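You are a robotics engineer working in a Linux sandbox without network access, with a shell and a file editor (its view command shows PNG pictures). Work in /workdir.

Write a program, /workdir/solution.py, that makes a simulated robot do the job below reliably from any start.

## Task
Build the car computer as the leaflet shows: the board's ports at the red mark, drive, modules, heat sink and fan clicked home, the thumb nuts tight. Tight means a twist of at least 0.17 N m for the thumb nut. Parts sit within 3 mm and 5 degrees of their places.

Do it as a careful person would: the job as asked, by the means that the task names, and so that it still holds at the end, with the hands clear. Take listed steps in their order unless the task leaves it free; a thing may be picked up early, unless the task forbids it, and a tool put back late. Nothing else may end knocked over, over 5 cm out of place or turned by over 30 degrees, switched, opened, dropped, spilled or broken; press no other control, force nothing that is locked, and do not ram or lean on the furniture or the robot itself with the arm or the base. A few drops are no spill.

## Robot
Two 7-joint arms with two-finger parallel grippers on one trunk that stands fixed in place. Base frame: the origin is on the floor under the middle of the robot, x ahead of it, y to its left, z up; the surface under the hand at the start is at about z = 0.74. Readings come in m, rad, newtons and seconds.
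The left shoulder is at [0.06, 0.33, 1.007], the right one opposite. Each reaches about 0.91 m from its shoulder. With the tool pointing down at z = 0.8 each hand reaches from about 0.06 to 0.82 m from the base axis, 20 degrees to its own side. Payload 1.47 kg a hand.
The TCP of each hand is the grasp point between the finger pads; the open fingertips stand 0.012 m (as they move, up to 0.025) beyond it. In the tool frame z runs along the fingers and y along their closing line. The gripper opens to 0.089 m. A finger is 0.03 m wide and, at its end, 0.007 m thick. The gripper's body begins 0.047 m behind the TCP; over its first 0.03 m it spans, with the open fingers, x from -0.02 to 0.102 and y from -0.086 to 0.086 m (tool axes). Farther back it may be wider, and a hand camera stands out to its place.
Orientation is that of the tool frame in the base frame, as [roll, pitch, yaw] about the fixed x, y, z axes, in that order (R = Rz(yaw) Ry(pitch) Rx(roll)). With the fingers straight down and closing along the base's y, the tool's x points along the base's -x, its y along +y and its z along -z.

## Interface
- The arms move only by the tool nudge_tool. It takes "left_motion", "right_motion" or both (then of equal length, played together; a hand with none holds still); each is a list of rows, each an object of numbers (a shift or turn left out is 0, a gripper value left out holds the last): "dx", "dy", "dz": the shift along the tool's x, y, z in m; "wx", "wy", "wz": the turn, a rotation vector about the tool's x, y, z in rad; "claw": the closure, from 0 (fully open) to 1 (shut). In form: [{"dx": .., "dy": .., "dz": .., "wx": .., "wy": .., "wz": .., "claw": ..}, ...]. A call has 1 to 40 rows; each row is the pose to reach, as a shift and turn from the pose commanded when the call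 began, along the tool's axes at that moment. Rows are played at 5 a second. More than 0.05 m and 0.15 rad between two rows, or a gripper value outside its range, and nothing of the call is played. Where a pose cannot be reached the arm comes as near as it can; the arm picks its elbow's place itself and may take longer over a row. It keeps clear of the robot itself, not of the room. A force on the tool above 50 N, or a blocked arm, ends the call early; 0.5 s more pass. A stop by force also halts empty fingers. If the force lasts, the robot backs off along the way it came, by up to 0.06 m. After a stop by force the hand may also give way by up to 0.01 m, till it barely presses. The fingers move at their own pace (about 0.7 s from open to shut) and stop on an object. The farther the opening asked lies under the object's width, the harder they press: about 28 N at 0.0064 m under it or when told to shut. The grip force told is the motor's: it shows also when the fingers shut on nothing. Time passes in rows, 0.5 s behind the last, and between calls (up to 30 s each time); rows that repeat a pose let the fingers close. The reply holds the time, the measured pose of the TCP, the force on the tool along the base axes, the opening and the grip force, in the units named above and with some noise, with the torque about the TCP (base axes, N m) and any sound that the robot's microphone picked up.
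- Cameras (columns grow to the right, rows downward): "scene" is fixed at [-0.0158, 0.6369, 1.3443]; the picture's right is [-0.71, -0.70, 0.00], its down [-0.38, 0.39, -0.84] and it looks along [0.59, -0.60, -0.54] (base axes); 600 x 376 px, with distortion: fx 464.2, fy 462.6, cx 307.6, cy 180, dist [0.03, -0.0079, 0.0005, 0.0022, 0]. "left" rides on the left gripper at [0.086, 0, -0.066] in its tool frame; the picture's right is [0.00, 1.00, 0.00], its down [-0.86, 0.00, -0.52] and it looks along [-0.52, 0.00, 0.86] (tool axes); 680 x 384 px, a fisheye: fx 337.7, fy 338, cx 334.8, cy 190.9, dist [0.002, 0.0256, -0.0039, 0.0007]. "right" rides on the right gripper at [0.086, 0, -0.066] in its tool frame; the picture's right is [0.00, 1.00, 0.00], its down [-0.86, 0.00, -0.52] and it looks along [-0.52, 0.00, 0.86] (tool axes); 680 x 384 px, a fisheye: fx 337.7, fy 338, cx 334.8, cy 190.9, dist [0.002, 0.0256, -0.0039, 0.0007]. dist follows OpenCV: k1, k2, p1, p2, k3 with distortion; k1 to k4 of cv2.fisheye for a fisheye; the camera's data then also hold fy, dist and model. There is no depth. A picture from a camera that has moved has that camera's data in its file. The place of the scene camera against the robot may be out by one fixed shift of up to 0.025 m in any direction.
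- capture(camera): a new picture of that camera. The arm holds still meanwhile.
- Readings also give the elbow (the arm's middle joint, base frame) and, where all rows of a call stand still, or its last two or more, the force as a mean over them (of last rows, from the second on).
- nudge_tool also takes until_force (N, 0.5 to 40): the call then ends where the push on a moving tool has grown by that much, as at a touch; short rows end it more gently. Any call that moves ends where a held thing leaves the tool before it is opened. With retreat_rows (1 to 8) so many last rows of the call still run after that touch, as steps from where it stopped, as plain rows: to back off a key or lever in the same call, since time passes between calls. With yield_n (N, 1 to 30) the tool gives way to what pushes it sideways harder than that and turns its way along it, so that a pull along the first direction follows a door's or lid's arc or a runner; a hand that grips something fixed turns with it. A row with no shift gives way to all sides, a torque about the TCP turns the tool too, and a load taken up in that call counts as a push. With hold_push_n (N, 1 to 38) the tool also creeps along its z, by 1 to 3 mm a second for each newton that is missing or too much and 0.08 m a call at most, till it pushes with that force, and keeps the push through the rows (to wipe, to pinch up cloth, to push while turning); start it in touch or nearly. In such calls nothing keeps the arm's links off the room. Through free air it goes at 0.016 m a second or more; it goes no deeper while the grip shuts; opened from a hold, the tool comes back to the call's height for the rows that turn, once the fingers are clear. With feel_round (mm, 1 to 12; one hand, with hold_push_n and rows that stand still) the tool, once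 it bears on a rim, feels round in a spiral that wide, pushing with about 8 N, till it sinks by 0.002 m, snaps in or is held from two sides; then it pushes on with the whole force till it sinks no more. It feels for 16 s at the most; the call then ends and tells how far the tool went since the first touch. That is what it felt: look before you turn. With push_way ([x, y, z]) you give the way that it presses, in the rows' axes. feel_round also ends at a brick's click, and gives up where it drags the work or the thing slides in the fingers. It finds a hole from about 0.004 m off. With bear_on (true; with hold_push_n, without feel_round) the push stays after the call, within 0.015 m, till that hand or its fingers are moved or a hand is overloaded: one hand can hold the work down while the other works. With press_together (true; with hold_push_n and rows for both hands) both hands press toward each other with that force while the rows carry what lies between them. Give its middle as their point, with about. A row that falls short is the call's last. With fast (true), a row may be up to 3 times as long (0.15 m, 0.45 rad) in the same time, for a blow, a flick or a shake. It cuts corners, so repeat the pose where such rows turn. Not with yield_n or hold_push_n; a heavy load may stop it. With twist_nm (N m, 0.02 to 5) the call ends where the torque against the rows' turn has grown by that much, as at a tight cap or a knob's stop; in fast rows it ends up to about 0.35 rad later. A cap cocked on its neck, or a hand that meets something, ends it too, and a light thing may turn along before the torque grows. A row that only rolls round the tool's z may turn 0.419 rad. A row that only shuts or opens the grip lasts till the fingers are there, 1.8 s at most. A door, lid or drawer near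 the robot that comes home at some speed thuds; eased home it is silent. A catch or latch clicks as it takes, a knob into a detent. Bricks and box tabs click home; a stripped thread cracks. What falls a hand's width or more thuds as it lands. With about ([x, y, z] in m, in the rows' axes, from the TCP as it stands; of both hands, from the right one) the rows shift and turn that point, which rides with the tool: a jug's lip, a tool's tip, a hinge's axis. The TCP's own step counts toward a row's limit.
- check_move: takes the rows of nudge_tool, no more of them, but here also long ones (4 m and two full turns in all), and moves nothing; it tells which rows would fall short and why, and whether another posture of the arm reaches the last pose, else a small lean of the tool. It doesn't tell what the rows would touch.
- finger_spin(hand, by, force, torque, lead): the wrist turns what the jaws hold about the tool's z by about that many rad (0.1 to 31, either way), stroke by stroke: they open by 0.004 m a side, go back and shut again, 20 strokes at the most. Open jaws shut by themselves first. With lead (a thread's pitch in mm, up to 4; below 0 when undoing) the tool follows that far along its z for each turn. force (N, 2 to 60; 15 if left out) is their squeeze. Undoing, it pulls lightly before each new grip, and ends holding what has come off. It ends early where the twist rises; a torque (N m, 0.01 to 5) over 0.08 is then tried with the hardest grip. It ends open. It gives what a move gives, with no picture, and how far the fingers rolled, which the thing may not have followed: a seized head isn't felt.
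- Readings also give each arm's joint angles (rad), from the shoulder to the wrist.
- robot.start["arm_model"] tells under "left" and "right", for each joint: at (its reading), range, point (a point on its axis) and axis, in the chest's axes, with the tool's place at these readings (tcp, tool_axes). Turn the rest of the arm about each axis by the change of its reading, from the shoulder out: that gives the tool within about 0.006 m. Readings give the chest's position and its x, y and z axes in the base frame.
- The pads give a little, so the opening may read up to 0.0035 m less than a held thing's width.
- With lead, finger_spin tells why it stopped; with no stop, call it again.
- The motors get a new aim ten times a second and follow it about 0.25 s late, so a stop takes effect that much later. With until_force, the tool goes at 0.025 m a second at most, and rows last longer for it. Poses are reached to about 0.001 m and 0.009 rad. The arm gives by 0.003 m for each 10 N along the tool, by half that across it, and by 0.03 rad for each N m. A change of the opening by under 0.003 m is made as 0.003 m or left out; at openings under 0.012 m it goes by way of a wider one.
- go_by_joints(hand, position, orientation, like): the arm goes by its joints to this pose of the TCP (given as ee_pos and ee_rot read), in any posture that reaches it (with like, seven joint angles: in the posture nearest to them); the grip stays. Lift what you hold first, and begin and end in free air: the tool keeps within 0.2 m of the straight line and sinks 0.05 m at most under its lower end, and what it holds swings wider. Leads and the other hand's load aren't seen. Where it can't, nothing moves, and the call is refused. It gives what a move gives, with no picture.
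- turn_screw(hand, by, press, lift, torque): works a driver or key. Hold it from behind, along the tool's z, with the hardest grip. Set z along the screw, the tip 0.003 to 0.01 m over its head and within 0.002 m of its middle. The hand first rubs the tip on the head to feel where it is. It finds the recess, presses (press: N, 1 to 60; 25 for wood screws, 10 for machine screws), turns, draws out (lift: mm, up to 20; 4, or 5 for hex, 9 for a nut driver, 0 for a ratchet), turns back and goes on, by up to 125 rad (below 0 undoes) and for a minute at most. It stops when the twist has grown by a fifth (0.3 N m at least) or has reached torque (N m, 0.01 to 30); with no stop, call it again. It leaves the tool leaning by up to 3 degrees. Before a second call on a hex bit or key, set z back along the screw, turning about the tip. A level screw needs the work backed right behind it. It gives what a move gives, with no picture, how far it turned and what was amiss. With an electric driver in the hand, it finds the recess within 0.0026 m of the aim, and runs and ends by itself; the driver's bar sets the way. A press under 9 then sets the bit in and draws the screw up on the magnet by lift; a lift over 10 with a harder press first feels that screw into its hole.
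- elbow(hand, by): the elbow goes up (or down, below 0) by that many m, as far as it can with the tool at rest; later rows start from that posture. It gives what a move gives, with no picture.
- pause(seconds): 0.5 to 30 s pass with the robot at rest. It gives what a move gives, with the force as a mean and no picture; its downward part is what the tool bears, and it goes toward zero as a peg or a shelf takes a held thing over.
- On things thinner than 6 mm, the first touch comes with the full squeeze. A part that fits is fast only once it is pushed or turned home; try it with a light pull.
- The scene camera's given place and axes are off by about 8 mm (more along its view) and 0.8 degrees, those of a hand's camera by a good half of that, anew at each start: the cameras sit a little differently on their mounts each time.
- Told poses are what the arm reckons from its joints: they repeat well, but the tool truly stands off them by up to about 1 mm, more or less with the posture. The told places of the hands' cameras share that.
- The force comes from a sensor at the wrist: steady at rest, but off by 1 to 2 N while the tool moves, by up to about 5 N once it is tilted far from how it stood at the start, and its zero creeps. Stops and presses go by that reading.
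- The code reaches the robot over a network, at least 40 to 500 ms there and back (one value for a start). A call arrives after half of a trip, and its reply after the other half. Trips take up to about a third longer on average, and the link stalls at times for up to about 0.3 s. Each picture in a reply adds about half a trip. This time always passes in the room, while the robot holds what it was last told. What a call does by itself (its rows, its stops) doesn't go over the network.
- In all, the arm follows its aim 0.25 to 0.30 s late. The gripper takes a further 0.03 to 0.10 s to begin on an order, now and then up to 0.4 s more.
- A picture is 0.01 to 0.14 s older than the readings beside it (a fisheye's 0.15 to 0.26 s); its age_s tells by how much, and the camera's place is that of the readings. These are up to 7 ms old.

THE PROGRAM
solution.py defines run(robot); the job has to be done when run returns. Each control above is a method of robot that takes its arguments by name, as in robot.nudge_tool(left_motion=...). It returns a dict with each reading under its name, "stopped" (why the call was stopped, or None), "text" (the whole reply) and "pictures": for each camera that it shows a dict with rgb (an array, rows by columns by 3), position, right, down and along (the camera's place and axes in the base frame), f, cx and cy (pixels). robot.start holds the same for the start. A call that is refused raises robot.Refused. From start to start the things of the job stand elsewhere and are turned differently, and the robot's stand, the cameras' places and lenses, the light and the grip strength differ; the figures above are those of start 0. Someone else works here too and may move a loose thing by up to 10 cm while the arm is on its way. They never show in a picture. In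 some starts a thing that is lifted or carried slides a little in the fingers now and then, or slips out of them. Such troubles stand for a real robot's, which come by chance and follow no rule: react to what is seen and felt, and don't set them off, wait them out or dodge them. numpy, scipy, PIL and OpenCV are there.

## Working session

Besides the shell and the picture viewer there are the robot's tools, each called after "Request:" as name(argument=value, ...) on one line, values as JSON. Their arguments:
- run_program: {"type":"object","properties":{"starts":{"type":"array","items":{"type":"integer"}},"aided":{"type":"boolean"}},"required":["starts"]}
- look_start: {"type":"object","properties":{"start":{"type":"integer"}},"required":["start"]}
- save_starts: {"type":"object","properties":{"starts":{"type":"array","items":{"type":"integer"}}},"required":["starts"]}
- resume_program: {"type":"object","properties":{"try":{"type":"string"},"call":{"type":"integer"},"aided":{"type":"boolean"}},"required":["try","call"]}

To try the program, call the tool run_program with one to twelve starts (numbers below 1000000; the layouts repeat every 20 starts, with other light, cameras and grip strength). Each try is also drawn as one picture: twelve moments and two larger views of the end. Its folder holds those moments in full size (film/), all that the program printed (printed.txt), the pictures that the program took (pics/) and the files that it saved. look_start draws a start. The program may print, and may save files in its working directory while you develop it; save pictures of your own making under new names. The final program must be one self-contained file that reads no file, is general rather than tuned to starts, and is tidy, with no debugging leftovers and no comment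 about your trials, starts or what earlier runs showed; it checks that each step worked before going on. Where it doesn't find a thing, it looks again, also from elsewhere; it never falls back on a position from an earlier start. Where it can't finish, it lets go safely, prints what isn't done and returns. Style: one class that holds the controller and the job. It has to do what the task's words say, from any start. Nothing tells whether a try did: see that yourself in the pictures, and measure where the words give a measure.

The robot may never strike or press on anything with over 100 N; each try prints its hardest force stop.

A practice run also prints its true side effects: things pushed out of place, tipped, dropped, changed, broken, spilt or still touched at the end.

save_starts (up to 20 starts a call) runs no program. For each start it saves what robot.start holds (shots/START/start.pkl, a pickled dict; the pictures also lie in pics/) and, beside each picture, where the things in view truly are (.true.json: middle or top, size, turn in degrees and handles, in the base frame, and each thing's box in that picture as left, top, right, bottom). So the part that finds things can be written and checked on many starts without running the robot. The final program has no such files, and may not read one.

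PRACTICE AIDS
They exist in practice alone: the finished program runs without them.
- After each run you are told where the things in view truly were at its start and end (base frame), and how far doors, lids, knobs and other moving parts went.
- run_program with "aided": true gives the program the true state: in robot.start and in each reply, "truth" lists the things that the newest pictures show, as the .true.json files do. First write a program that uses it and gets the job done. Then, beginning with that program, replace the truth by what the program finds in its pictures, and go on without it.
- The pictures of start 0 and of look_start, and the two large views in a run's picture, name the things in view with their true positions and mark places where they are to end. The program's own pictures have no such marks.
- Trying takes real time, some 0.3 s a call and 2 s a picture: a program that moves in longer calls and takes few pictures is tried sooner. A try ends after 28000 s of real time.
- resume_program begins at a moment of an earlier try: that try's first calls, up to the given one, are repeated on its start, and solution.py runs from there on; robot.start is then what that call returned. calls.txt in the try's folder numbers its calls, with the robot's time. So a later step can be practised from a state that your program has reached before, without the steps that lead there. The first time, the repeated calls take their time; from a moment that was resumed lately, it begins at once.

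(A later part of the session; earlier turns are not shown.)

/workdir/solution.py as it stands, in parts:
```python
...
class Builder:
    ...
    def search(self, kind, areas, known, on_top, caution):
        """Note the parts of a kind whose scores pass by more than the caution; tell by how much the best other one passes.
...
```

View /workdir/pics/drive029b.png

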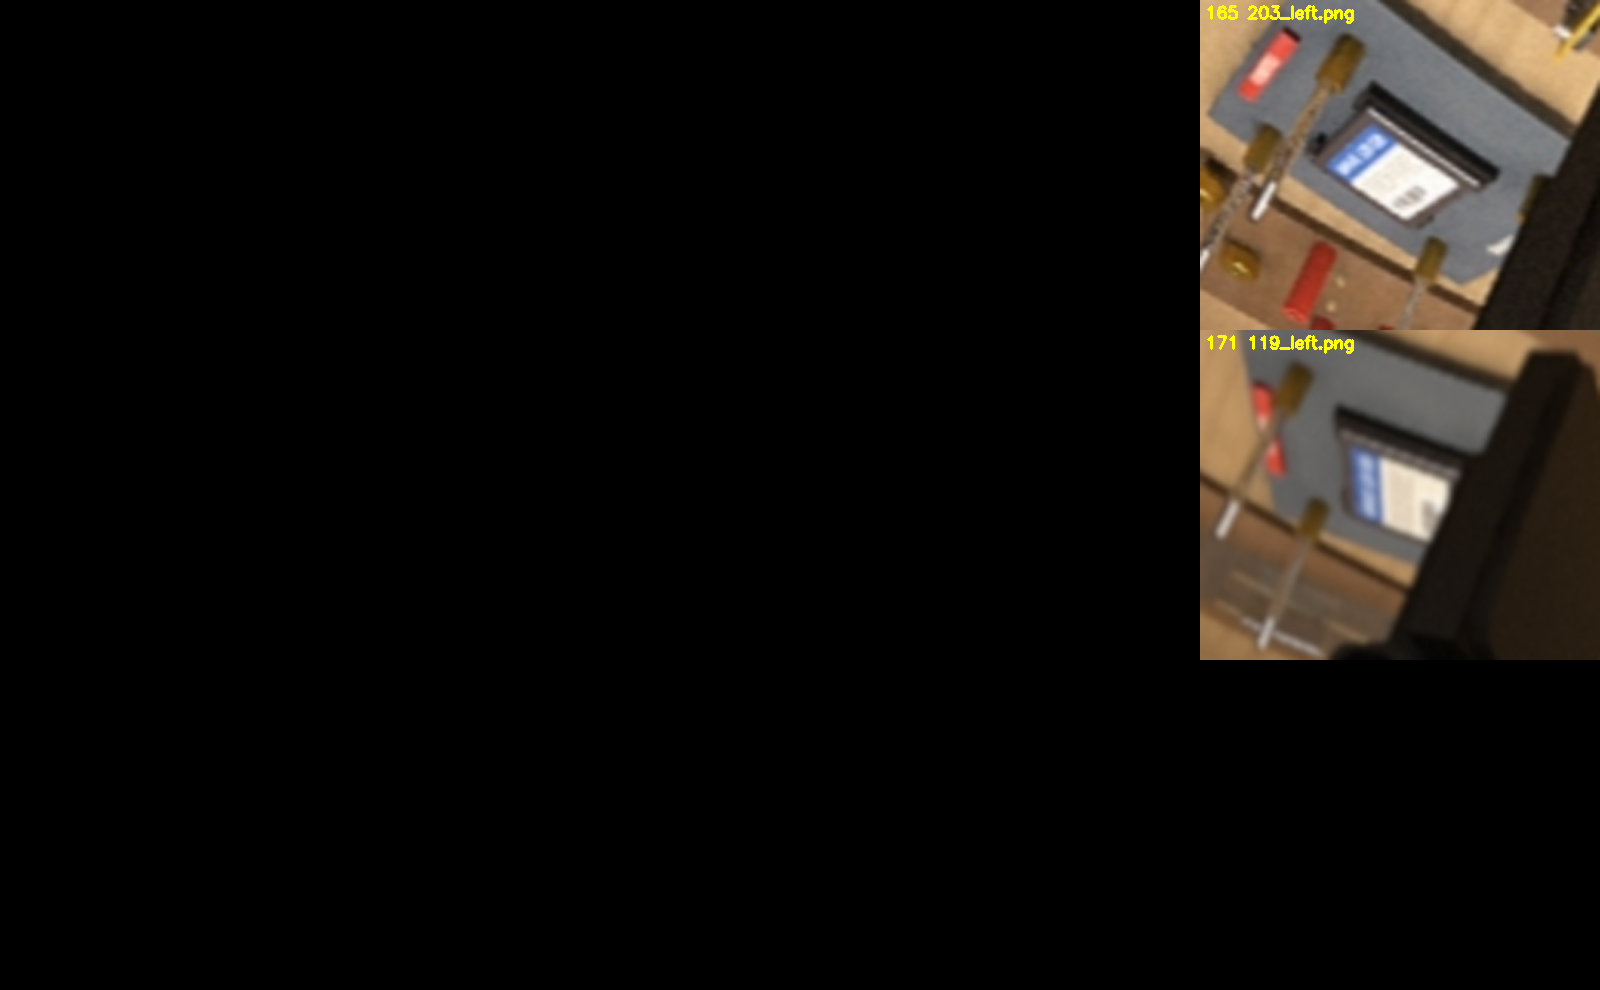

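```bash
cd /workdir && sed -n 1545,1636p solution.py; sed -n 1672,1807p solution.py
```

```text
    def put_aside(self, hand):
        """Leave the load where it was taken, or else at a free place."""
        load = self.held(hand)
        leave = (self.stance(hand, load, load.grip, [load.grip.start])
                 or self.stance(hand, load, load.grip, self.free_places(load, np.eye(4), hand)))
        if not leave:
            raise RuntimeError(f"there is no room to put the {load.kind} down")
        self.put_down(hand, leave)

    def slide(self, thing, goals):
        """Slide the chassis, held by itself or by its cover, to the first of that thing's goals that is in reach."""
        plan = next(filter(None, (self.plan(thing, [goal], (0.05, 0.05)) for goal in goals)), None)
        if plan:
            way = (plan.leave.place - thing.at)[:3, 3] * [1, 1, 0]
            self.take(plan, [])
            try:
                self.move(plan.hand, shift(*way) @ self.tool(plan.hand), 0.005)
            finally:
                self.let_go(plan.hand, plan.leave.opening)
            self.drawn += way
        return plan

    def off_seat(self, thing, base, seat):
        """Where a part is, counted from its seat."""
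        return (invert(self.place_of(base) @ seat) @ self.place_of(thing))[:3, 3]

    def feed(self, hand, base, seat, enough):
        """Lower the load onto its posts, circling where it catches, till it is low enough; tell how high it has stayed."""
        load, circles = self.held(hand), 0
        height = self.off_seat(load, base, seat)[2]
        while height > enough:
            self.touch_down(hand, height + 0.002)
            before, height = height, self.off_seat(load, base, seat)[2]
            circles = 1 if height < before - 0.008 else circles + 1
            if height < enough or circles > 3:
                break
            self.push(hand, 2.5, 0.0007 * circles)
            height = self.off_seat(load, base, seat)[2]
        return height

    def press_in(self, hand, base, seat, rim, feel):
        """Press the load into its seat, after feeling for that if asked; tell whether it can be let go there.

        That is so when it has clicked, or when it stands in its seat and is broad enough to be pressed on from the top.
        """
        load = self.held(hand)
        if self.sound != "snap":
            self.touch_down(hand, self.off_seat(load, base, seat)[2] + 0.004)
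        if self.sound != "snap" and feel:
            self.play(hand, [{}] * 3, hold_push_n=26, feel_round=2, push_way=(-UP @ self.tool(hand)[:3, :3]).tolist())
        if self.sound != "snap" and np.hypot(*self.off_seat(load, base, seat)[:2]) < 0.003:
            self.press(hand)
        off = self.off_seat(load, base, seat)
        stands = self.sound == "pop" or np.hypot(*off[:2]) < 0.0015 and off[2] < rim - 0.004
        return self.sound == "snap" or stands and load.kind != "memory"

    def press_on_top(self, hand, thing):
        """Press a part that stands in its seat home with the tips of the shut fingers."""
        top = self.middle_of(thing) + thing.shape.half[2] * UP
        self.jaws(hand, 0)
        self.approach(hand, pose(top + 0.01 * UP, self.tool(hand)[:3, :3]) @ shift(z=-tip_length(0)))
        self.touch_down(hand, 0.016)
        self.press(hand)
        self.move(hand, shift(z=HOVER) @ self.tool(hand), 0.015)
        if self.sound != "snap":
            raise RuntimeError(f"the {thing.kind} does not click home")

    def set_in(self, hand, base, seat, rim):
        """Bring the load over its seat and make it go in; where it won't, try a little to each side."""
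        load, entered = self.held(hand), rim - min(0.006, rim / 6)

        def over(height):
            return self.place_of(base) @ seat @ shift(z=height) @ invert(load.at)

        self.travel(hand, over(OVER_POSTS - (self.place_of(base) @ seat)[2, 3]))
        for attempt, aside in enumerate([CROSS[0], *2 * CROSS]):
            self.aim(hand, base)
            if not self.move(hand, over(rim + 0.006), 0.01, until_force=6):
                self.aim(hand, base)
                self.settle(hand, over(rim + 0.0025) @ shift(*aside))
            if self.off_seat(load, base, seat)[2] > rim + 0.02:
                raise RuntimeError(f"something is in the {load.kind}'s way")
            if load.kind in CLICKING and base not in self.mats:
                if self.press_in(hand, base, seat, rim, attempt > 0 or load.kind in MODULES):
                    return
            elif self.feed(hand, base, seat, entered if load.kind == "nut" else 0.002) < entered:
                return
            rise = max(rim - self.off_seat(load, base, seat)[2], 0) + 0.008
            self.move(hand, shift(z=rise) @ self.tool(hand), 0.005, yield_n=2)
        self.put_aside(hand)
        raise RuntimeError(f"the {load.kind} does not go in")

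                self.things.remove(thing)
            raise RuntimeError(f"no {kind} is to be seen")
        return sorted(self.loose([kind]), key=lambda thing: np.linalg.norm((thing.at - self.chassis.at)[:2, 3]))

    def goals(self, kind, base, seat):
        return [goal for goal in alike(kind, self.place_of(base) @ seat) if tilt(goal) < 1]

    def fetch(self, kind, base, seat, failures):
        """Get a part into a hand that can set it in, after standing it up or handing it over if need be; give the plan."""
        slants = 0.5, 0.05 if kind == "nut" else 0.45
        for hand in filter(self.held, HANDS):
            load = self.held(hand)
            ends = [goal for goal in self.goals(kind, base, seat) if slant(goal @ load.grip.hold) < slants[1]]
            leave = failures % 3 and self.stance(hand, load, load.grip, ends)
            if leave:
                return SimpleNamespace(hand=hand, thing=load, grip=load.grip, leave=leave)
            self.put_aside(hand)
        if self.slide(self.chassis, self.chassis_goals()):
            self.look_round(self.middle_of(self.chassis))
        things = self.candidates(kind)
        goals = self.goals(kind, base, seat)
        things = things[failures // 2 % len(things):] + things[:failures // 2 % len(things)]
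        thing = next((thing for thing in things if len(things) == 1 or self.plan(thing, goals, slants)), things[0])
        for _ in range(4):
            thing, views = self.inspect(thing)
            plan = self.plan(thing, goals, slants)
            if plan:
                self.pick_up(plan, views)
                return plan
            relay = self.plan_relay(thing, self.best_reach(goals[0][:3, 3])[1])
            if not relay:
                break
            self.pick_up(relay, views)
            if kind == "memory" and tilt(relay.leave.place) < 0.1:
                self.set_in(relay.hand, self.mats[-1], invert(self.mats[-1].at) @ relay.leave.place, 0.008)
                self.let_go(relay.hand, relay.leave.opening)
            else:
                self.put_down(relay.hand, relay.leave)
        raise RuntimeError(f"there is no way to bring the {kind} to its place")

    def mount(self, kind, base, seat, rim, failures):
        """Build a part in, unless it has fallen in with a click; one that hangs on its post is helped down."""
        self.aims = {kind: [self.place_of(base) @ seat @ shift(z=rim)]}
        for thing in self.loose([kind]) if self.sound == "snap" and kind in CLICKING else ():
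            if np.linalg.norm(self.off_seat(thing, base, seat)) < 0.004:
                thing.holder, thing.at = base, seat
                return
        plan = self.fetch(kind, base, seat, failures)
        hand, thing, seat = plan.hand, plan.thing, invert(self.place_of(base)) @ plan.leave.place
        self.set_in(hand, base, seat, rim)
        for again in range(4):
            if again:
                plan.grip.start, plan.take = thing.at, plan.leave
                self.take(plan, [])
                self.feed(hand, base, seat, 0.002)
            if kind == "nut":
                home = self.tighten(hand) & self.is_down(hand, thing, base, seat)
            else:
                self.let_go(hand, plan.leave.opening)
                if kind in CLICKING and self.sound != "snap":
                    self.press_on_top(hand, thing)
                home = kind in CLICKING or self.is_down(hand, thing, base, seat)
            if home:
                thing.holder, thing.at = base, seat
                return
        raise RuntimeError(f"the {kind} does not go home")

    def put_back(self):
        """Slide the finished computer back to where its chassis stood."""
        if np.linalg.norm(self.drawn) > 0.02:
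            cover = next(thing for thing in self.things if thing.kind == "cover")
            seat = cover.at
            self.put(cover, self.place_of(cover), None)
            try:
                if not self.slide(cover, [shift(*-part * self.drawn) @ cover.at for part in (1, 0.8, 0.6)]):
                    raise RuntimeError("there is no way to slide the chassis back")
            finally:
                self.chassis.at = on_table(cover.at @ invert(seat))
                cover.holder, cover.at = self.chassis, seat

    def recover(self):
        """Get the hands up after a step has failed, and see how things lie there now."""
        busy = [(hand, self.tool(hand)[:3, 3]) for hand in HANDS if not self.is_parked(hand)]
        for hand, _ in busy:
            load = self.held(hand)
            if load and self.opening(hand) < load.grip.width / 2:
                self.things.remove(load)
            up = raised(self.arms[hand], self.tool(hand), TABLE + 0.16)
            if self.move(hand, up, 0.015, until_force=15):
                self.move(hand, up, 0.015, until_force=15)
            if slant(up) > 0.5:
                self.move(hand, pose(up[:3, 3] + 0.04 * UP, (swing(up[:3, 2], -UP) @ up)[:3, :3]))
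        for _, where in busy if len(self.mats) == 2 else ():
            self.look_round(where)

    def persist(self, action):
        """Try something till it works, a few times at the most; the action is told how often it has failed."""
        for failures in range(8):
            try:
                if failures:
                    self.recover()
                return action(failures)
            except RuntimeError as trouble:
                print("Trouble:", trouble)
        raise RuntimeError("a step keeps failing")

    def stand_down(self, hand):
        """Empty a hand, if need be right where it is, and take it out of the way."""
        with contextlib.suppress(RuntimeError):
            if self.held(hand):
                self.put_aside(hand)
        with contextlib.suppress(RuntimeError):
            if self.held(hand):
                self.touch_down(hand, self.tool(hand)[2, 3] - TABLE)
                self.let_go(hand, self.opening(hand) + 0.008)
        with contextlib.suppress(RuntimeError):
            self.park(hand)

    def build(self):
        left = [step[0] for step in STEPS] + ["putting the chassis back"]
        try:
            self.persist(lambda _: self.get_to_know())
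            for kind, onto, seat, rim in STEPS:
                base = next(thing for thing in self.things if thing.kind == onto)
                self.persist(functools.partial(self.mount, kind, base, shift(*np.array(seat) * MM), rim * MM))
                left.pop(0)
            self.persist(lambda _: self.put_back())
            print("The computer is built.")
        except RuntimeError as trouble:
            print(f"Giving up, as {trouble}. Not done:", ", ".join(left))
        for hand in sorted(HANDS, key=self.is_parked):
            self.stand_down(hand)


def run(robot):
    Builder(robot).build()
```

Request:
run_program(starts=[181,183,184,186,188,189,190,192,193,194,196,197])

```text
start 181: the program ran to its end; ended at 2204 s after 1006 calls; force stops 0; side effects: none; picture: runs/030_start181/film.png
truly, at the start (base frame, m): computer chassis middle [0.562, 0.027, 0.784], turned 175.0 degrees; main board middle [0.696, 0.349, 0.766], turned 112.0 degrees; clear cover middle [0.635, -0.225, 0.768], turned -90.0 degrees; red spacer middle [0.527, -0.118, 0.769], turned 170.0 degrees; red spacer middle [0.537, -0.207, 0.769], turned 77.0 degrees; red spacer middle [0.53, -0.251, 0.769], turned -90.0 degrees; red spacer middle [0.411, -0.261, 0.746], turned -89.0 degrees; disk drive middle [0.513, 0.398, 0.753], turned -98.0 degrees; heat sink middle [0.515, 0.283, 0.757], turned 57.0 degrees; cooling fan middle [0.49, 0.222, 0.754], turned -98.0 degrees; memory module middle [0.64, 0.217, 0.763], turned -98.0 degrees; power module middle [0.563, 0.222, 0.764], turned -98.0 degrees; thumb nut middle [0.452, -0.107, 0.751], turned 133.0 degrees; thumb nut middle [0.483, -0.212, 0.755], turned 88.0 degrees; thumb nut middle [0.393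, -0.303, 0.747], turned 156.0 degrees; thumb nut middle [0.531, -0.327, 0.755], turned -3.0 degrees
truly, at the end (base frame, m): computer chassis middle [0.561, 0.026, 0.784], turned 175.0 degrees; main board middle [0.561, 0.027, 0.778], turned 175.0 degrees; clear cover middle [0.561, 0.026, 0.824], turned 175.0 degrees; red spacer middle [0.622, 0.067, 0.792], turned 168.0 degrees; red spacer middle [0.614, -0.025, 0.792], turned 88.0 degrees; red spacer middle [0.51, 0.077, 0.792], turned -90.0 degrees; red spacer middle [0.502, -0.015, 0.792], turned -43.0 degrees; heat sink middle [0.578, 0.022, 0.782], turned -5.0 degrees; cooling fan middle [0.578, 0.022, 0.794], turned -95.0 degrees; memory module middle [0.525, 0.03, 0.786], turned 176.0 degrees; power module middle [0.57, 0.07, 0.787], turned -4.0 degrees; thumb nut middle [0.51, 0.077, 0.824], turned 65.0 degrees; thumb nut middle [0.621, 0.067, 0.824], turned 79.0 degrees; thumb nut middle [0.502, -0.015, 0.824], turned -61.0 degrees; thumb nut middle [0.613, -0.025, 0.824], turned -120.0 degrees; spacer board middle [0.57, -0.225, 0.748], turned -90.0 degrees
Trouble: the nut has slipped out of the fingers
Trouble: the fingers have missed the nut
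Trouble: the fingers have missed the nut
Trouble: stopped (right hand): the held thing left the tool; the commanded pose is now the measured one
The computer is built.

start 183: the program ran to its end; ended at 1968 s after 868 calls; force stops 0; side effects: none; picture: runs/030_start183/film.png
truly, at the start (base frame, m): computer chassis middle [0.65, 0.045, 0.784], turned 9.0 degrees; main board middle [0.732, 0.382, 0.766], turned -83.0 degrees; clear cover middle [0.709, -0.133, 0.767], turned -3.0 degrees; red spacer middle [0.581, -0.104, 0.769], turned -90.0 degrees; red spacer middle [0.581, -0.156, 0.769], turned -90.0 degrees; red spacer middle [0.57, -0.196, 0.769], turned 146.0 degrees; red spacer middle [0.473, -0.187, 0.761], turned -100.0 degrees; disk drive middle [0.555, 0.457, 0.753], turned 149.0 degrees; heat sink middle [0.555, 0.328, 0.757], turned -84.0 degrees; cooling fan middle [0.563, 0.249, 0.754], turned -84.0 degrees; memory module middle [0.71, 0.278, 0.763], turned -84.0 degrees; power module middle [0.608, 0.31, 0.753], turned -108.0 degrees; thumb nut middle [0.521, -0.09, 0.755], turned 25.0 degrees; thumb nut middle [0.523, -0.156, 0.755], turned -90.0 degrees; thumb nut middle [0.541, -0.26, 0.755], turned -104.0 degrees; thumb nut middle [0.448, -0.298, 0.747], turned 115.0 degrees
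truly, at the end (base frame, m): computer chassis middle [0.65, 0.045, 0.784], turned 9.0 degrees; main board middle [0.649, 0.045, 0.778], turned 9.0 degrees; clear cover middle [0.65, 0.045, 0.824], turned 9.0 degrees; red spacer middle [0.602, -0.009, 0.792], turned -73.0 degrees; red spacer middle [0.587, 0.082, 0.792], turned -75.0 degrees; red spacer middle [0.712, 0.008, 0.792], turned 136.0 degrees; red spacer middle [0.698, 0.099, 0.792], turned -26.0 degrees; heat sink middle [0.631, 0.045, 0.782], turned -171.0 degrees; cooling fan middle [0.631, 0.045, 0.794], turned -81.0 degrees; memory module middle [0.684, 0.051, 0.786], turned -171.0 degrees; power module middle [0.651, 0.001, 0.787], turned -171.0 degrees; thumb nut middle [0.601, -0.009, 0.824], turned -1.0 degrees; thumb nut middle [0.587, 0.082, 0.824], turned -94.0 degrees; thumb nut middle [0.712, 0.008, 0.824], turned -104.0 degrees; thumb nut middle [0.698, 0.099, 0.824], turned 143.0 degrees
Trouble: the sink has slipped out of the fingers
The computer is built.

start 184: the program ran to its end; ended at 1814 s after 782 calls; force stops 0; side effects: none; picture: runs/030_start184/film.png
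truly, at the start (base frame, m): computer chassis middle [0.586, 0.026, 0.784], turned -89.0 degrees; main board middle [0.711, 0.372, 0.767], turned -176.0 degrees; clear cover middle [0.724, -0.16, 0.765], turned 91.0 degrees; red spacer middle [0.631, -0.137, 0.769], turned -175.0 degrees; red spacer middle [0.577, -0.093, 0.746], turned -174.0 degrees; red spacer middle [0.579, -0.209, 0.769], turned 105.0 degrees; red spacer middle [0.556, -0.363, 0.761], turned 54.0 degrees; disk drive middle [0.551, 0.399, 0.753], turned -49.0 degrees; heat sink middle [0.572, 0.291, 0.757], turned 5.0 degrees; cooling fan middle [0.545, 0.195, 0.754], turned -90.0 degrees; memory module middle [0.695, 0.21, 0.763], turned -90.0 degrees; power module middle [0.638, 0.215, 0.764], turned -89.0 degrees; thumb nut middle [0.526, -0.128, 0.755], turned 138.0 degrees; thumb nut middle [0.522, -0.199, 0.755], turned -90.0 degrees; thumb nut middle [0.456, -0.27, 0.747], turned 154.0 degrees; thumb nut middle [0.614, -0.349, 0.747], turned -125.0 degrees
truly, at the end (base frame, m): computer chassis middle [0.586, 0.026, 0.784], turned -89.0 degrees; main board middle [0.585, 0.027, 0.778], turned -89.0 degrees; clear cover middle [0.585, 0.026, 0.824], turned 91.0 degrees; red spacer middle [0.539, 0.082, 0.792], turned -175.0 degrees; red spacer middle [0.632, -0.03, 0.792], turned -141.0 degrees; red spacer middle [0.631, 0.083, 0.792], turned 137.0 degrees; red spacer middle [0.541, -0.03, 0.792], turned 100.0 degrees; heat sink middle [0.588, 0.045, 0.782], turned 91.0 degrees; cooling fan middle [0.588, 0.045, 0.794], turned -89.0 degrees; memory module middle [0.585, -0.009, 0.786], turned -89.0 degrees; power module middle [0.541, 0.031, 0.787], turned -90.0 degrees; thumb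 nut middle [0.539, 0.081, 0.824], turned 110.0 degrees; thumb nut middle [0.631, 0.083, 0.824], turned -102.0 degrees; thumb nut middle [0.54, -0.031, 0.824], turned 159.0 degrees; thumb nut middle [0.632, -0.029, 0.824], turned -37.0 degrees; spacer board middle [0.62, -0.225, 0.748], turned -90.0 degrees
The computer is built.

start 186: the program ran to its end; ended at 1770 s after 797 calls; force stops 0; side effects: none; picture: runs/030_start186/film.png
truly, at the start (base frame, m): computer chassis middle [0.697, 0.066, 0.784], turned 112.0 degrees; main board middle [0.737, 0.422, 0.766], turned -72.0 degrees; clear cover middle [0.735, -0.175, 0.768], turned -90.0 degrees; red spacer middle [0.637, -0.168, 0.769], turned -24.0 degrees; red spacer middle [0.672, -0.083, 0.769], turned -62.0 degrees; red spacer middle [0.609, -0.086, 0.769], turned -96.0 degrees; red spacer middle [0.499, -0.19, 0.761], turned -39.0 degrees; disk drive middle [0.614, 0.437, 0.753], turned -83.0 degrees; heat sink middle [0.601, 0.34, 0.757], turned -89.0 degrees; cooling fan middle [0.602, 0.26, 0.754], turned -89.0 degrees; memory module middle [0.752, 0.278, 0.763], turned -89.0 degrees; power module middle [0.675, 0.272, 0.764], turned -89.0 degrees; thumb nut middle [0.556, -0.066, 0.755], turned 92.0 degrees; thumb nut middle [0.556, -0.15, 0.755], turned -107.0 degrees; thumb nut middle [0.497, -0.286, 0.747], turned 174.0 degrees; thumb nut middle [0.573, -0.293, 0.751], turned 12.0 degrees
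truly, at the end (base frame, m): computer chassis middle [0.697, 0.064, 0.784], turned 113.0 degrees; main board middle [0.696, 0.065, 0.778], turned 113.0 degrees; clear cover middle [0.696, 0.064, 0.824], turned -67.0 degrees; red spacer middle [0.717, 0.134, 0.792], turned -2.0 degrees; red spacer middle [0.677, -0.005, 0.792], turned -63.0 degrees; red spacer middle [0.761, 0.03, 0.792], turned -89.0 degrees; red spacer middle [0.633, 0.097, 0.792], turned -49.0 degrees; heat sink middle [0.7, 0.047, 0.782], turned -67.0 degrees; cooling fan middle [0.7, 0.047, 0.794], turned -157.0 degrees; memory module middle [0.681, 0.098, 0.786], turned -67.0 degrees; power module middle [0.738, 0.077, 0.787], turned -66.0 degrees; thumb nut middle [0.761, 0.031, 0.824], turned 79.0 degrees; thumb nut middle [0.676, -0.005, 0.824], turned -131.0 degrees; thumb nut middle [0.632, 0.098, 0.824], turned -170.0 degrees; thumb nut middle [0.717, 0.134, 0.824], turned 151.0 degrees
The computer is built.

start 188: the program ran to its end; ended at 2034 s after 766 calls; force stops 0; side effects: none; picture: runs/030_start188/film.png
truly, at the start (base frame, m): computer chassis middle [0.642, 0.078, 0.784], turned -96.0 degrees; main board middle [0.643, 0.44, 0.766], turned -179.0 degrees; clear cover middle [0.635, -0.175, 0.768], turned -90.0 degrees; red spacer middle [0.53, -0.097, 0.769], turned -90.0 degrees; red spacer middle [0.571, -0.075, 0.769], turned -85.0 degrees; red spacer middle [0.491, -0.029, 0.761], turned -90.0 degrees; red spacer middle [0.615, -0.308, 0.761], turned 112.0 degrees; disk drive middle [0.486, 0.419, 0.753], turned -87.0 degrees; heat sink middle [0.491, 0.321, 0.757], turned -87.0 degrees; cooling fan middle [0.495, 0.242, 0.754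], turned -87.0 degrees; memory module middle [0.644, 0.264, 0.763], turned -87.0 degrees; power module middle [0.567, 0.255, 0.764], turned -87.0 degrees; thumb nut middle [0.48, -0.071, 0.755], turned 127.0 degrees; thumb nut middle [0.477, -0.166, 0.755], turned -104.0 degrees; thumb nut middle [0.418, -0.197, 0.747], turned -82.0 degrees; thumb nut middle [0.385, -0.302, 0.747], turned -125.0 degrees
truly, at the end (base frame, m): computer chassis middle [0.642, 0.078, 0.784], turned -95.0 degrees; main board middle [0.642, 0.079, 0.778], turned -95.0 degrees; clear cover middle [0.642, 0.078, 0.824], turned -96.0 degrees; red spacer middle [0.591, 0.027, 0.792], turned -79.0 degrees; red spacer middle [0.602, 0.139, 0.792], turned -47.0 degrees; red spacer middle [0.694, 0.129, 0.792], turned -69.0 degrees; red spacer middle [0.683, 0.018, 0.792], turned 100.0 degrees; heat sink middle [0.646, 0.097, 0.782], turned -95.0 degrees; cooling fan middle [0.646, 0.097, 0.794], turned -95.0 degrees; memory module middle [0.638, 0.043, 0.786], turned -95.0 degrees; power module middle [0.598, 0.088, 0.787], turned -95.0 degrees; thumb nut middle [0.602, 0.139, 0.824], turned 132.0 degrees; thumb nut middle [0.693, 0.13, 0.824], turned -91.0 degrees; thumb nut middle [0.591, 0.027, 0.824], turned -79.0 degrees; thumb nut middle [0.683, 0.018, 0.824], turned -151.0 degrees; large parts board middle [0.565, 0.335, 0.748], turned -87.0 degrees
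The computer is built.

start 189: the program ran to its end; ended at 1893 s after 788 calls; force stops 0; side effects: none; picture: runs/030_start189/film.png
truly, at the start (base frame, m): computer chassis middle [0.634, -0.033, 0.784], turned -84.0 degrees; main board middle [0.74, 0.276, 0.766], turned -76.0 degrees; clear cover middle [0.697, -0.243, 0.768], turned -121.0 degrees; red spacer middle [0.586, -0.176, 0.769], turned -126.0 degrees; red spacer middle [0.577, -0.229, 0.769], turned 132.0 degrees; red spacer middle [0.584, -0.3, 0.769], turned -92.0 degrees; red spacer middle [0.579, -0.413, 0.746], turned 178.0 degrees; disk drive middle [0.561, 0.332, 0.753], turned -93.0 degrees; heat sink middle [0.556, 0.234, 0.757], turned -93.0 degrees; cooling fan middle [0.552, 0.154, 0.754], turned -93.0 degrees; memory module middle [0.702, 0.161, 0.763], turned -93.0 degrees; power module middle [0.625, 0.16, 0.764], turned -93.0 degrees; thumb nut middle [0.51, -0.175, 0.755], turned -173.0 degrees; thumb nut middle [0.505, -0.278, 0.755], turned -2.0 degrees; thumb nut middle [0.437, -0.289, 0.747], turned -49.0 degrees; thumb nut middle [0.457, -0.359, 0.747], turned -149.0 degrees
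truly, at the end (base frame, m): computer chassis middle [0.63, -0.028, 0.784], turned -82.0 degrees; main board middle [0.629, -0.028, 0.778], turned -82.0 degrees; clear cover middle [0.63, -0.028, 0.824], turned -82.0 degrees; red spacer middle [0.577, 0.021, 0.792], turned -113.0 degrees; red spacer middle [0.668, 0.034, 0.792], turned 147.0 degrees; red spacer middle [0.593, -0.09, 0.792], turned -69.0 degrees; red spacer middle [0.684, -0.078, 0.792], turned -172.0 degrees; heat sink middle [0.63, -0.01, 0.782], turned -82.0 degrees; cooling fan middle [0.63, -0.01, 0.794], turned -82.0 degrees; memory module middle [0.634, -0.063, 0.786], turned -82.0 degrees; power module middle [0.585, -0.029, 0.788], turned -82.0 degrees; thumb nut middle [0.577, 0.021, 0.824], turned 169.0 degrees; thumb nut middle [0.668, 0.034, 0.824], turned 5.0 degrees; thumb nut middle [0.592, -0.09, 0.824], turned -44.0 degrees; thumb nut middle [0.684, -0.077, 0.824], turned -142.0 degrees; spacer board middle [0.625, -0.275, 0.748], turned -92.0 degrees
The computer is built.

start 190: the program ran to its end; ended at 1843 s after 815 calls; force stops 0; side effects: none; picture: runs/030_start190/film.png
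truly, at the start (base frame, m): computer chassis middle [0.482, 0.092, 0.784], turned -169.0 degrees; main board middle [0.622, 0.419, 0.768], turned -114.0 degrees; clear cover middle [0.607, -0.098, 0.764], turned -6.0 degrees; red spacer middle [0.464, -0.042, 0.746], turned 3.0 degrees; red spacer middle [0.479, -0.125, 0.769], turned -42.0 degrees; red spacer middle [0.483, -0.199, 0.769], turned -88.0 degrees; red spacer middle [0.462, -0.277, 0.769], turned 58.0 degrees; disk drive middle [0.476, 0.423, 0.753], turned -40.0 degrees; heat sink middle [0.45, 0.339, 0.757], turned -90.0 degrees; cooling fan middle [0.473, 0.262, 0.754], turned -144.0 degrees; memory module middle [0.6, 0.275, 0.763], turned -90.0 degrees; power module middle [0.523, 0.27, 0.764], turned -90.0 degrees; thumb nut middle [0.38, -0.077, 0.751], turned -115.0 degrees; thumb nut middle [0.423, -0.149, 0.755], turned -88.0 degrees; thumb nut middle [0.385, -0.209, 0.75], turned -14.0 degrees; thumb nut middle [0.345, -0.266, 0.747], turned -97.0 degrees
truly, at the end (base frame, m): computer chassis middle [0.482, 0.093, 0.784], turned -169.0 degrees; main board middle [0.481, 0.093, 0.778], turned -169.0 degrees; clear cover middle [0.481, 0.093, 0.824], turned 11.0 degrees; red spacer middle [0.435, 0.037, 0.792], turned 32.0 degrees; red spacer middle [0.528, 0.148, 0.792], turned -21.0 degrees; red spacer middle [0.546, 0.058, 0.792], turned -60.0 degrees; red spacer middle [0.418, 0.128, 0.792], turned 50.0 degrees; heat sink middle [0.499, 0.094, 0.782], turned -169.0 degrees; cooling fan middle [0.499, 0.094, 0.794], turned -79.0 degrees; memory module middle [0.445, 0.087, 0.786], turned -169.0 degrees; power module middle [0.477, 0.137, 0.787], turned 11.0 degrees; thumb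 nut middle [0.418, 0.127, 0.824], turned -97.0 degrees; thumb nut middle [0.528, 0.148, 0.824], turned -114.0 degrees; thumb nut middle [0.435, 0.037, 0.824], turned 23.0 degrees; thumb nut middle [0.545, 0.058, 0.824], turned -104.0 degrees; large parts board middle [0.525, 0.35, 0.748], turned -90.0 degrees
The computer is built.

start 192: the program ran to its end; ended at 1830 s after 780 calls; force stops 0; side effects: none; picture: runs/030_start192/film.png
truly, at the start (base frame, m): computer chassis middle [0.43, 0.026, 0.784], turned -9.0 degrees; main board middle [0.551, 0.358, 0.766], turned -66.0 degrees; clear cover middle [0.566, -0.222, 0.768], turned -88.0 degrees; red spacer middle [0.47, -0.154, 0.769], turned -163.0 degrees; red spacer middle [0.443, -0.187, 0.769], turned -92.0 degrees; red spacer middle [0.441, -0.239, 0.769], turned -92.0 degrees; red spacer middle [0.548, -0.316, 0.769], turned -13.0 degrees; disk drive middle [0.395, 0.373, 0.753], turned -90.0 degrees; heat sink middle [0.395, 0.275, 0.757], turned -90.0 degrees; cooling fan middle [0.395, 0.195, 0.754], turned -90.0 degrees; memory module middle [0.545, 0.21, 0.763], turned -90.0 degrees; power module middle [0.451, 0.225, 0.764], turned 92.0 degrees; thumb nut middle [0.387, -0.133, 0.755], turned -92.0 degrees; thumb nut middle [0.385, -0.185, 0.755], turned -92.0 degrees; thumb nut middle [0.366, -0.244, 0.755], turned -66.0 degrees; thumb nut middle [0.31, -0.329, 0.747], turned 68.0 degrees
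truly, at the end (base frame, m): computer chassis middle [0.429, 0.026, 0.784], turned -9.0 degrees; main board middle [0.429, 0.027, 0.778], turned -9.0 degrees; clear cover middle [0.43, 0.026, 0.824], turned 171.0 degrees; red spacer middle [0.367, -0.011, 0.792], turned -133.0 degrees; red spacer middle [0.382, 0.08, 0.792], turned -66.0 degrees; red spacer middle [0.478, -0.028, 0.792], turned -122.0 degrees; red spacer middle [0.492, 0.063, 0.792], turned 24.0 degrees; heat sink middle [0.411, 0.033, 0.782], turned 171.0 degrees; cooling fan middle [0.411, 0.033, 0.794], turned -99.0 degrees; memory module middle [0.464, 0.021, 0.786], turned 172.0 degrees; power module middle [0.417, -0.016, 0.787], turned 171.0 degrees; thumb nut middle [0.367, -0.011, 0.824], turned -84.0 degrees; thumb nut middle [0.381, 0.08, 0.824], turned -109.0 degrees; thumb nut middle [0.477, -0.028, 0.824], turned -22.0 degrees; thumb nut middle [0.492, 0.062, 0.824], turned 95.0 degrees; spacer board middle [0.482, -0.215, 0.748], turned -92.0 degrees
Trouble: stopped in row 4 (left hand): the held thing left the tool; the commanded pose is now the measured one
Trouble: the sink has slipped out of the fingers
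Trouble: the nut has slipped out of the fingers
The computer is built.

start 193: the program ran to its end; ended at 1897 s after 793 calls; force stops 0; side effects: none; picture: runs/030_start193/film.png
truly, at the start (base frame, m): computer chassis middle [0.505, 0.039, 0.784], turned -168.0 degrees; main board middle [0.592, 0.355, 0.766], turned -35.0 degrees; clear cover middle [0.622, -0.218, 0.768], turned -86.0 degrees; red spacer middle [0.575, -0.121, 0.769], turned 166.0 degrees; red spacer middle [0.526, -0.206, 0.769], turned 77.0 degrees; red spacer middle [0.514, -0.237, 0.769], turned 54.0 degrees; red spacer middle [0.456, -0.28, 0.769], turned -138.0 degrees; disk drive middle [0.443, 0.38, 0.753], turned -91.0 degrees; heat sink middle [0.44, 0.282, 0.757], turned -91.0 degrees; cooling fan middle [0.467, 0.203, 0.754], turned -160.0 degrees; memory module middle [0.589, 0.214, 0.763], turned -91.0 degrees; power module middle [0.512, 0.21, 0.764], turned -91.0 degrees; thumb nut middle [0.401, -0.117, 0.755], turned 38.0 degrees; thumb nut middle [0.376, -0.187, 0.752], turned 90.0 degrees; thumb nut middle [0.344, -0.237, 0.747], turned 66.0 degrees; thumb nut middle [0.333, -0.356, 0.747], turned -42.0 degrees
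truly, at the end (base frame, m): computer chassis middle [0.505, 0.038, 0.784], turned -168.0 degrees; main board middle [0.504, 0.039, 0.778], turned -168.0 degrees; clear cover middle [0.506, 0.039, 0.824], turned 12.0 degrees; red spacer middle [0.55, 0.095, 0.792], turned -166.0 degrees; red spacer middle [0.569, 0.006, 0.792], turned 69.0 degrees; red spacer middle [0.441, 0.072, 0.792], turned 71.0 degrees; red spacer middle [0.46, -0.018, 0.792], turned -108.0 degrees; heat sink middle [0.522, 0.04, 0.782], turned -168.0 degrees; cooling fan middle [0.522, 0.04, 0.794], turned -168.0 degrees; memory module middle [0.469, 0.031, 0.786], turned -167.0 degrees; power module middle [0.5, 0.083, 0.787], turned 12.0 degrees; thumb nut middle [0.55, 0.095, 0.824], turned 53.0 degrees; thumb nut middle [0.459, -0.018, 0.824], turned -13.0 degrees; thumb nut middle [0.569, 0.005, 0.824], turned 90.0 degrees; thumb nut middle [0.44, 0.072, 0.824], turned -1.0 degrees; spacer board middle [0.52, -0.225, 0.748], turned -90.0 degrees
Trouble: the cover has slipped out of the fingers
The computer is built.

start 194: the program ran to its end; ended at 1872 s after 863 calls; force stops 0; side effects: none; picture: runs/030_start194/film.png
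truly, at the start (base frame, m): computer chassis middle [0.652, 0.019, 0.784], turned -95.0 degrees; main board middle [0.718, 0.372, 0.766], turned 144.0 degrees; clear cover middle [0.697, -0.188, 0.768], turned -10.0 degrees; red spacer middle [0.569, -0.088, 0.746], turned -16.0 degrees; red spacer middle [0.58, -0.199, 0.769], turned -90.0 degrees; red spacer middle [0.57, -0.232, 0.769], turned 29.0 degrees; red spacer middle [0.46, -0.314, 0.746], turned -77.0 degrees; disk drive middle [0.545, 0.373, 0.753], turned -90.0 degrees; heat sink middle [0.545, 0.275, 0.757], turned -90.0 degrees; cooling fan middle [0.545, 0.195, 0.754], turned -90.0 degrees; memory module middle [0.695, 0.21, 0.763], turned -90.0 degrees; power module middle [0.625, 0.255, 0.753], turned -18.0 degrees; thumb nut middle [0.481, -0.129, 0.75], turned 161.0 degrees; thumb nut middle [0.522, -0.199, 0.755], turned -90.0 degrees; thumb nut middle [0.546, -0.28, 0.755], turned -178.0 degrees; thumb nut middle [0.446, -0.275, 0.747], turned -97.0 degrees
truly, at the end (base frame, m): computer chassis middle [0.653, 0.019, 0.784], turned -95.0 degrees; main board middle [0.652, 0.019, 0.778], turned -95.0 degrees; clear cover middle [0.653, 0.019, 0.824], turned 85.0 degrees; red spacer middle [0.602, -0.033, 0.792], turned 18.0 degrees; red spacer middle [0.612, 0.079, 0.792], turned -127.0 degrees; red spacer middle [0.704, 0.071, 0.792], turned 62.0 degrees; red spacer middle [0.694, -0.041, 0.792], turned 37.0 degrees; heat sink middle [0.656, 0.037, 0.782], turned -95.0 degrees; cooling fan middle [0.656, 0.037, 0.794], turned -95.0 degrees; memory module middle [0.649, -0.017, 0.786], turned -95.0 degrees; power module middle [0.608, 0.028, 0.787], turned 85.0 degrees; thumb nut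 middle [0.703, 0.071, 0.824], turned 160.0 degrees; thumb nut middle [0.611, 0.079, 0.824], turned -102.0 degrees; thumb nut middle [0.602, -0.033, 0.824], turned -175.0 degrees; thumb nut middle [0.694, -0.041, 0.824], turned -107.0 degrees; spacer board middle [0.62, -0.225, 0.748], turned -90.0 degrees
The computer is built.

start 196: the program ran to its end; ended at 1802 s after 770 calls; force stops 0; side effects: none; picture: runs/030_start196/film.png
truly, at the start (base frame, m): computer chassis middle [0.679, 0.066, 0.784], turned -170.0 degrees; main board middle [0.745, 0.388, 0.766], turned -89.0 degrees; clear cover middle [0.751, -0.184, 0.768], turned -70.0 degrees; red spacer middle [0.696, -0.057, 0.761], turned 28.0 degrees; red spacer middle [0.608, -0.055, 0.761], turned 3.0 degrees; red spacer middle [0.618, -0.163, 0.769], turned -174.0 degrees; red spacer middle [0.503, -0.264, 0.761], turned -51.0 degrees; disk drive middle [0.635, 0.438, 0.753], turned 75.0 degrees; heat sink middle [0.611, 0.326, 0.757], turned -89.0 degrees; cooling fan middle [0.612, 0.246, 0.754], turned -89.0 degrees; memory module middle [0.762, 0.263, 0.763], turned -89.0 degrees; power module middle [0.685, 0.257, 0.764], turned -89.0 degrees; thumb nut middle [0.558, -0.128, 0.755], turned 1.0 degrees; thumb nut middle [0.532, -0.183, 0.749], turned 7.0 degrees; thumb nut middle [0.645, -0.238, 0.755], turned -2.0 degrees; thumb nut middle [0.484, -0.188, 0.747], turned 69.0 degrees
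truly, at the end (base frame, m): computer chassis middle [0.659, 0.08, 0.784], turned -170.0 degrees; main board middle [0.658, 0.08, 0.778], turned -170.0 degrees; clear cover middle [0.66, 0.08, 0.824], turned 10.0 degrees; red spacer middle [0.723, 0.045, 0.792], turned 38.0 degrees; red spacer middle [0.706, 0.135, 0.792], turned 19.0 degrees; red spacer middle [0.596, 0.115, 0.792], turned -169.0 degrees; red spacer middle [0.612, 0.025, 0.792], turned -12.0 degrees; heat sink middle [0.677, 0.081, 0.782], turned -170.0 degrees; cooling fan middle [0.677, 0.081, 0.794], turned -80.0 degrees; memory module middle [0.623, 0.074, 0.786], turned -169.0 degrees; power module middle [0.656, 0.124, 0.787], turned 10.0 degrees; thumb nut middle [0.706, 0.135, 0.824], turned 15.0 degrees; thumb nut middle [0.722, 0.045, 0.824], turned 32.0 degrees; thumb nut middle [0.612, 0.025, 0.824], turned -34.0 degrees; thumb nut middle [0.596, 0.115, 0.824], turned 88.0 degrees
The computer is built.

start 197: the program ran to its end; ended at 1766 s after 768 calls; force stops 0; side effects: none; picture: runs/030_start197/film.png
truly, at the start (base frame, m): computer chassis middle [0.589, 0.075, 0.784], turned 177.0 degrees; main board middle [0.749, 0.415, 0.764], turned 156.0 degrees; clear cover middle [0.685, -0.175, 0.768], turned -90.0 degrees; red spacer middle [0.585, -0.07, 0.769], turned 179.0 degrees; red spacer middle [0.646, -0.07, 0.769], turned -112.0 degrees; red spacer middle [0.58, -0.201, 0.769], turned -90.0 degrees; red spacer middle [0.501, -0.235, 0.769], turned 12.0 degrees; disk drive middle [0.604, 0.427, 0.753], turned -83.0 degrees; heat sink middle [0.609, 0.338, 0.757], turned 83.0 degrees; cooling fan middle [0.544, 0.264, 0.754],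 turned -95.0 degrees; memory module middle [0.695, 0.265, 0.763], turned -95.0 degrees; power module middle [0.618, 0.267, 0.764], turned -95.0 degrees; thumb nut middle [0.522, -0.097, 0.755], turned -90.0 degrees; thumb nut middle [0.498, -0.144, 0.755], turned -89.0 degrees; thumb nut middle [0.522, -0.201, 0.755], turned -90.0 degrees; thumb nut middle [0.44, -0.228, 0.747], turned -111.0 degrees
truly, at the end (base frame, m): computer chassis middle [0.589, 0.076, 0.784], turned 178.0 degrees; main board middle [0.588, 0.076, 0.778], turned 178.0 degrees; clear cover middle [0.589, 0.076, 0.824], turned 177.0 degrees; red spacer middle [0.647, 0.12, 0.792], turned 172.0 degrees; red spacer middle [0.643, 0.028, 0.792], turned -112.0 degrees; red spacer middle [0.535, 0.124, 0.792], turned -118.0 degrees; red spacer middle [0.531, 0.032, 0.792], turned 34.0 degrees; heat sink middle [0.606, 0.073, 0.782], turned -2.0 degrees; cooling fan middle [0.606, 0.073, 0.794], turned -92.0 degrees; memory module middle [0.552, 0.078, 0.786], turned 177.0 degrees; power module middle [0.595, 0.12, 0.787], turned -3.0 degrees; thumb nut middle [0.647, 0.119, 0.824], turned -114.0 degrees; thumb nut middle [0.643, 0.027, 0.824], turned -127.0 degrees; thumb nut middle [0.535, 0.124, 0.824], turned -137.0 degrees; thumb nut middle [0.531, 0.032, 0.824], turned -119.0 degrees
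Trouble: the sink has been moved
The computer is built.
```

```bash
cd /workdir; cmp solution.py runs/030_start181/solution.py && cmp solution.py runs/029_start160/solution.py && echo same; cat runs/029_start*/printed.txt runs/030_start*/printed.txt | sed -E 's/ in row [0-9]+//' | sort | uniq -c; echo tries with slips: $(grep -lE "slipped|left the tool" runs/029_start*/printed.txt runs/030_start*/printed.txt | wc -l); grep -nE "^import|^from|open\(|truth|pickle|^class " solution.py; python3 - <<'E'
import glob,cv2,numpy as np,re
tiles=[]
for d in sorted(glob.glob('runs/030_start*')):
    f=sorted(glob.glob(d+'/pics/*.png'),key=lambda f:int(re.search(r'/(\d+)_\w+\.png',f)[1]))[-1]
    im=cv2.imread(f)[:300,110:570].copy(); cv2.putText(im,d[-3:],(5,18),0,.6,(0,255,255),2); tiles.append(im)
cv2.imwrite('pics/end030.png',np.vstack([np.hstack(tiles[i:i+4]) for i in range(0,12,4)]))
E
```

```text
same
     24 The computer is built.
      2 Trouble: stopped (left hand): the held thing left the tool; the commanded pose is now the measured one
      2 Trouble: stopped (right hand): the held thing left the tool; the commanded pose is now the measured one
      2 Trouble: the board has slipped out of the fingers
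      3 Trouble: the cover has slipped out of the fingers
      3 Trouble: the drive has slipped out of the fingers
      2 Trouble: the fan has been moved
      2 Trouble: the fingers have missed the nut
      2 Trouble: the memory has slipped out of the fingers
      2 Trouble: the nut has slipped out of the fingers
      2 Trouble: the sink has been moved
      2 Trouble: the sink has slipped out of the fingers
      2 Trouble: the spacer has slipped out of the fingers
tries with slips: 10
8:import contextlib
9:import functools
10:import itertools
11:from types import SimpleNamespace
13:import cv2
14:import numpy as np
15:from scipy.spatial.transform import Rotation
986:class Builder:
```

View /workdir/pics/end030.png

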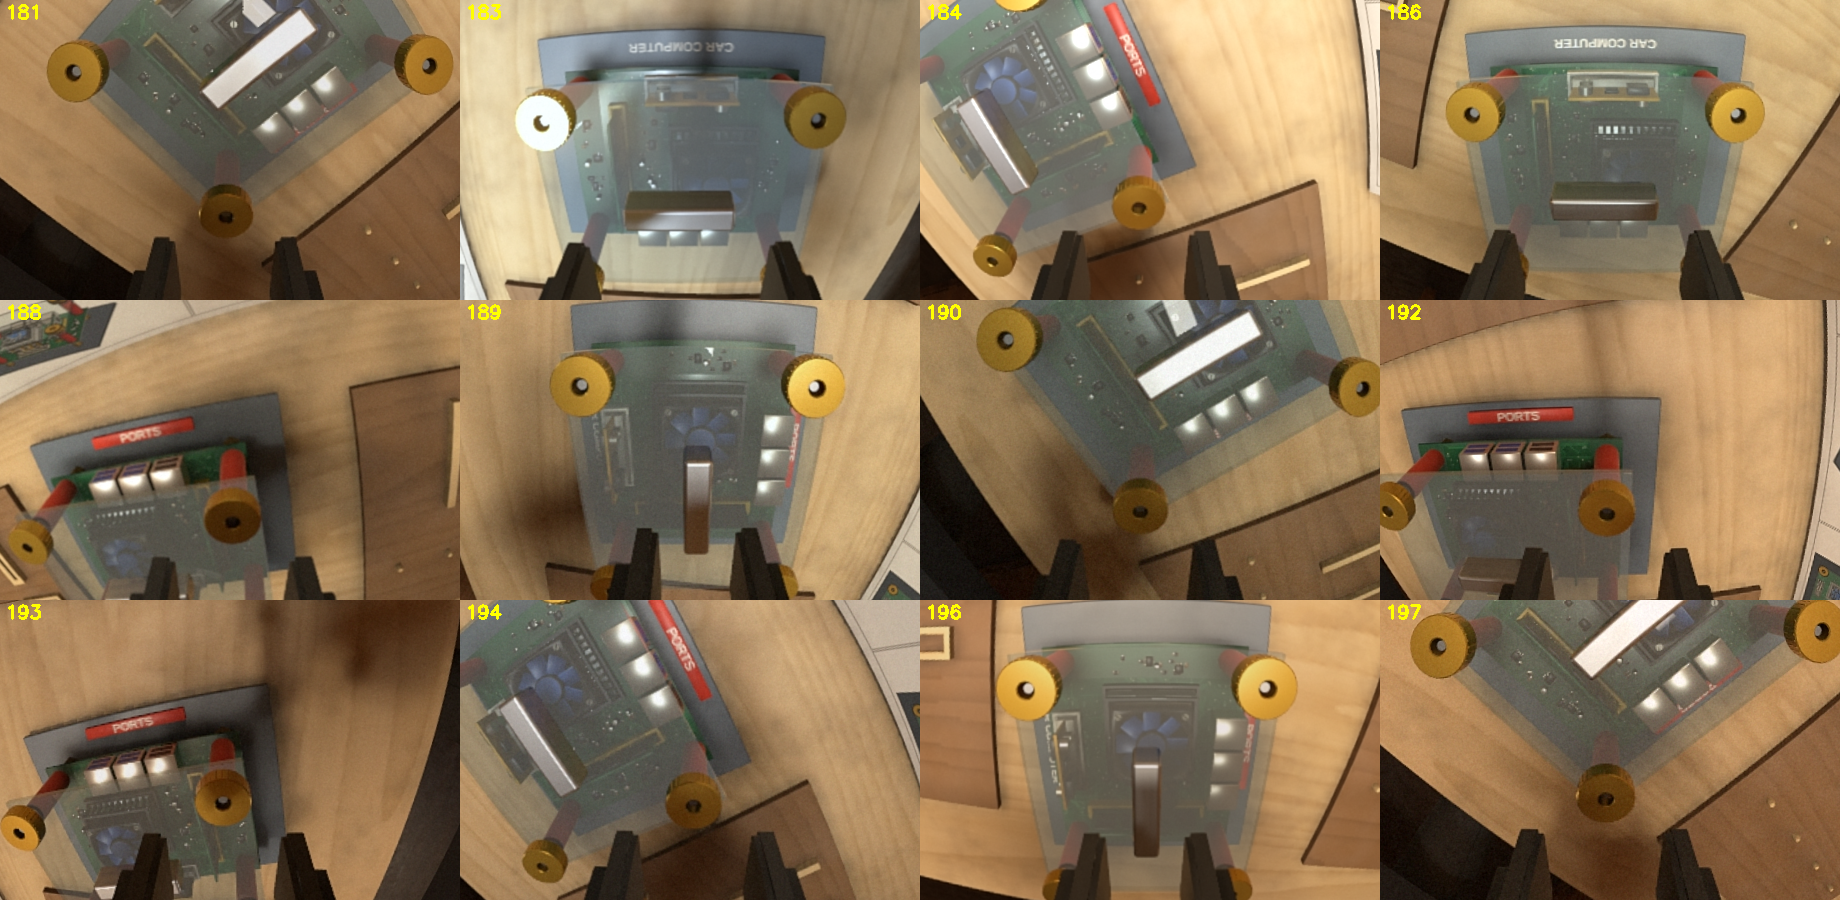

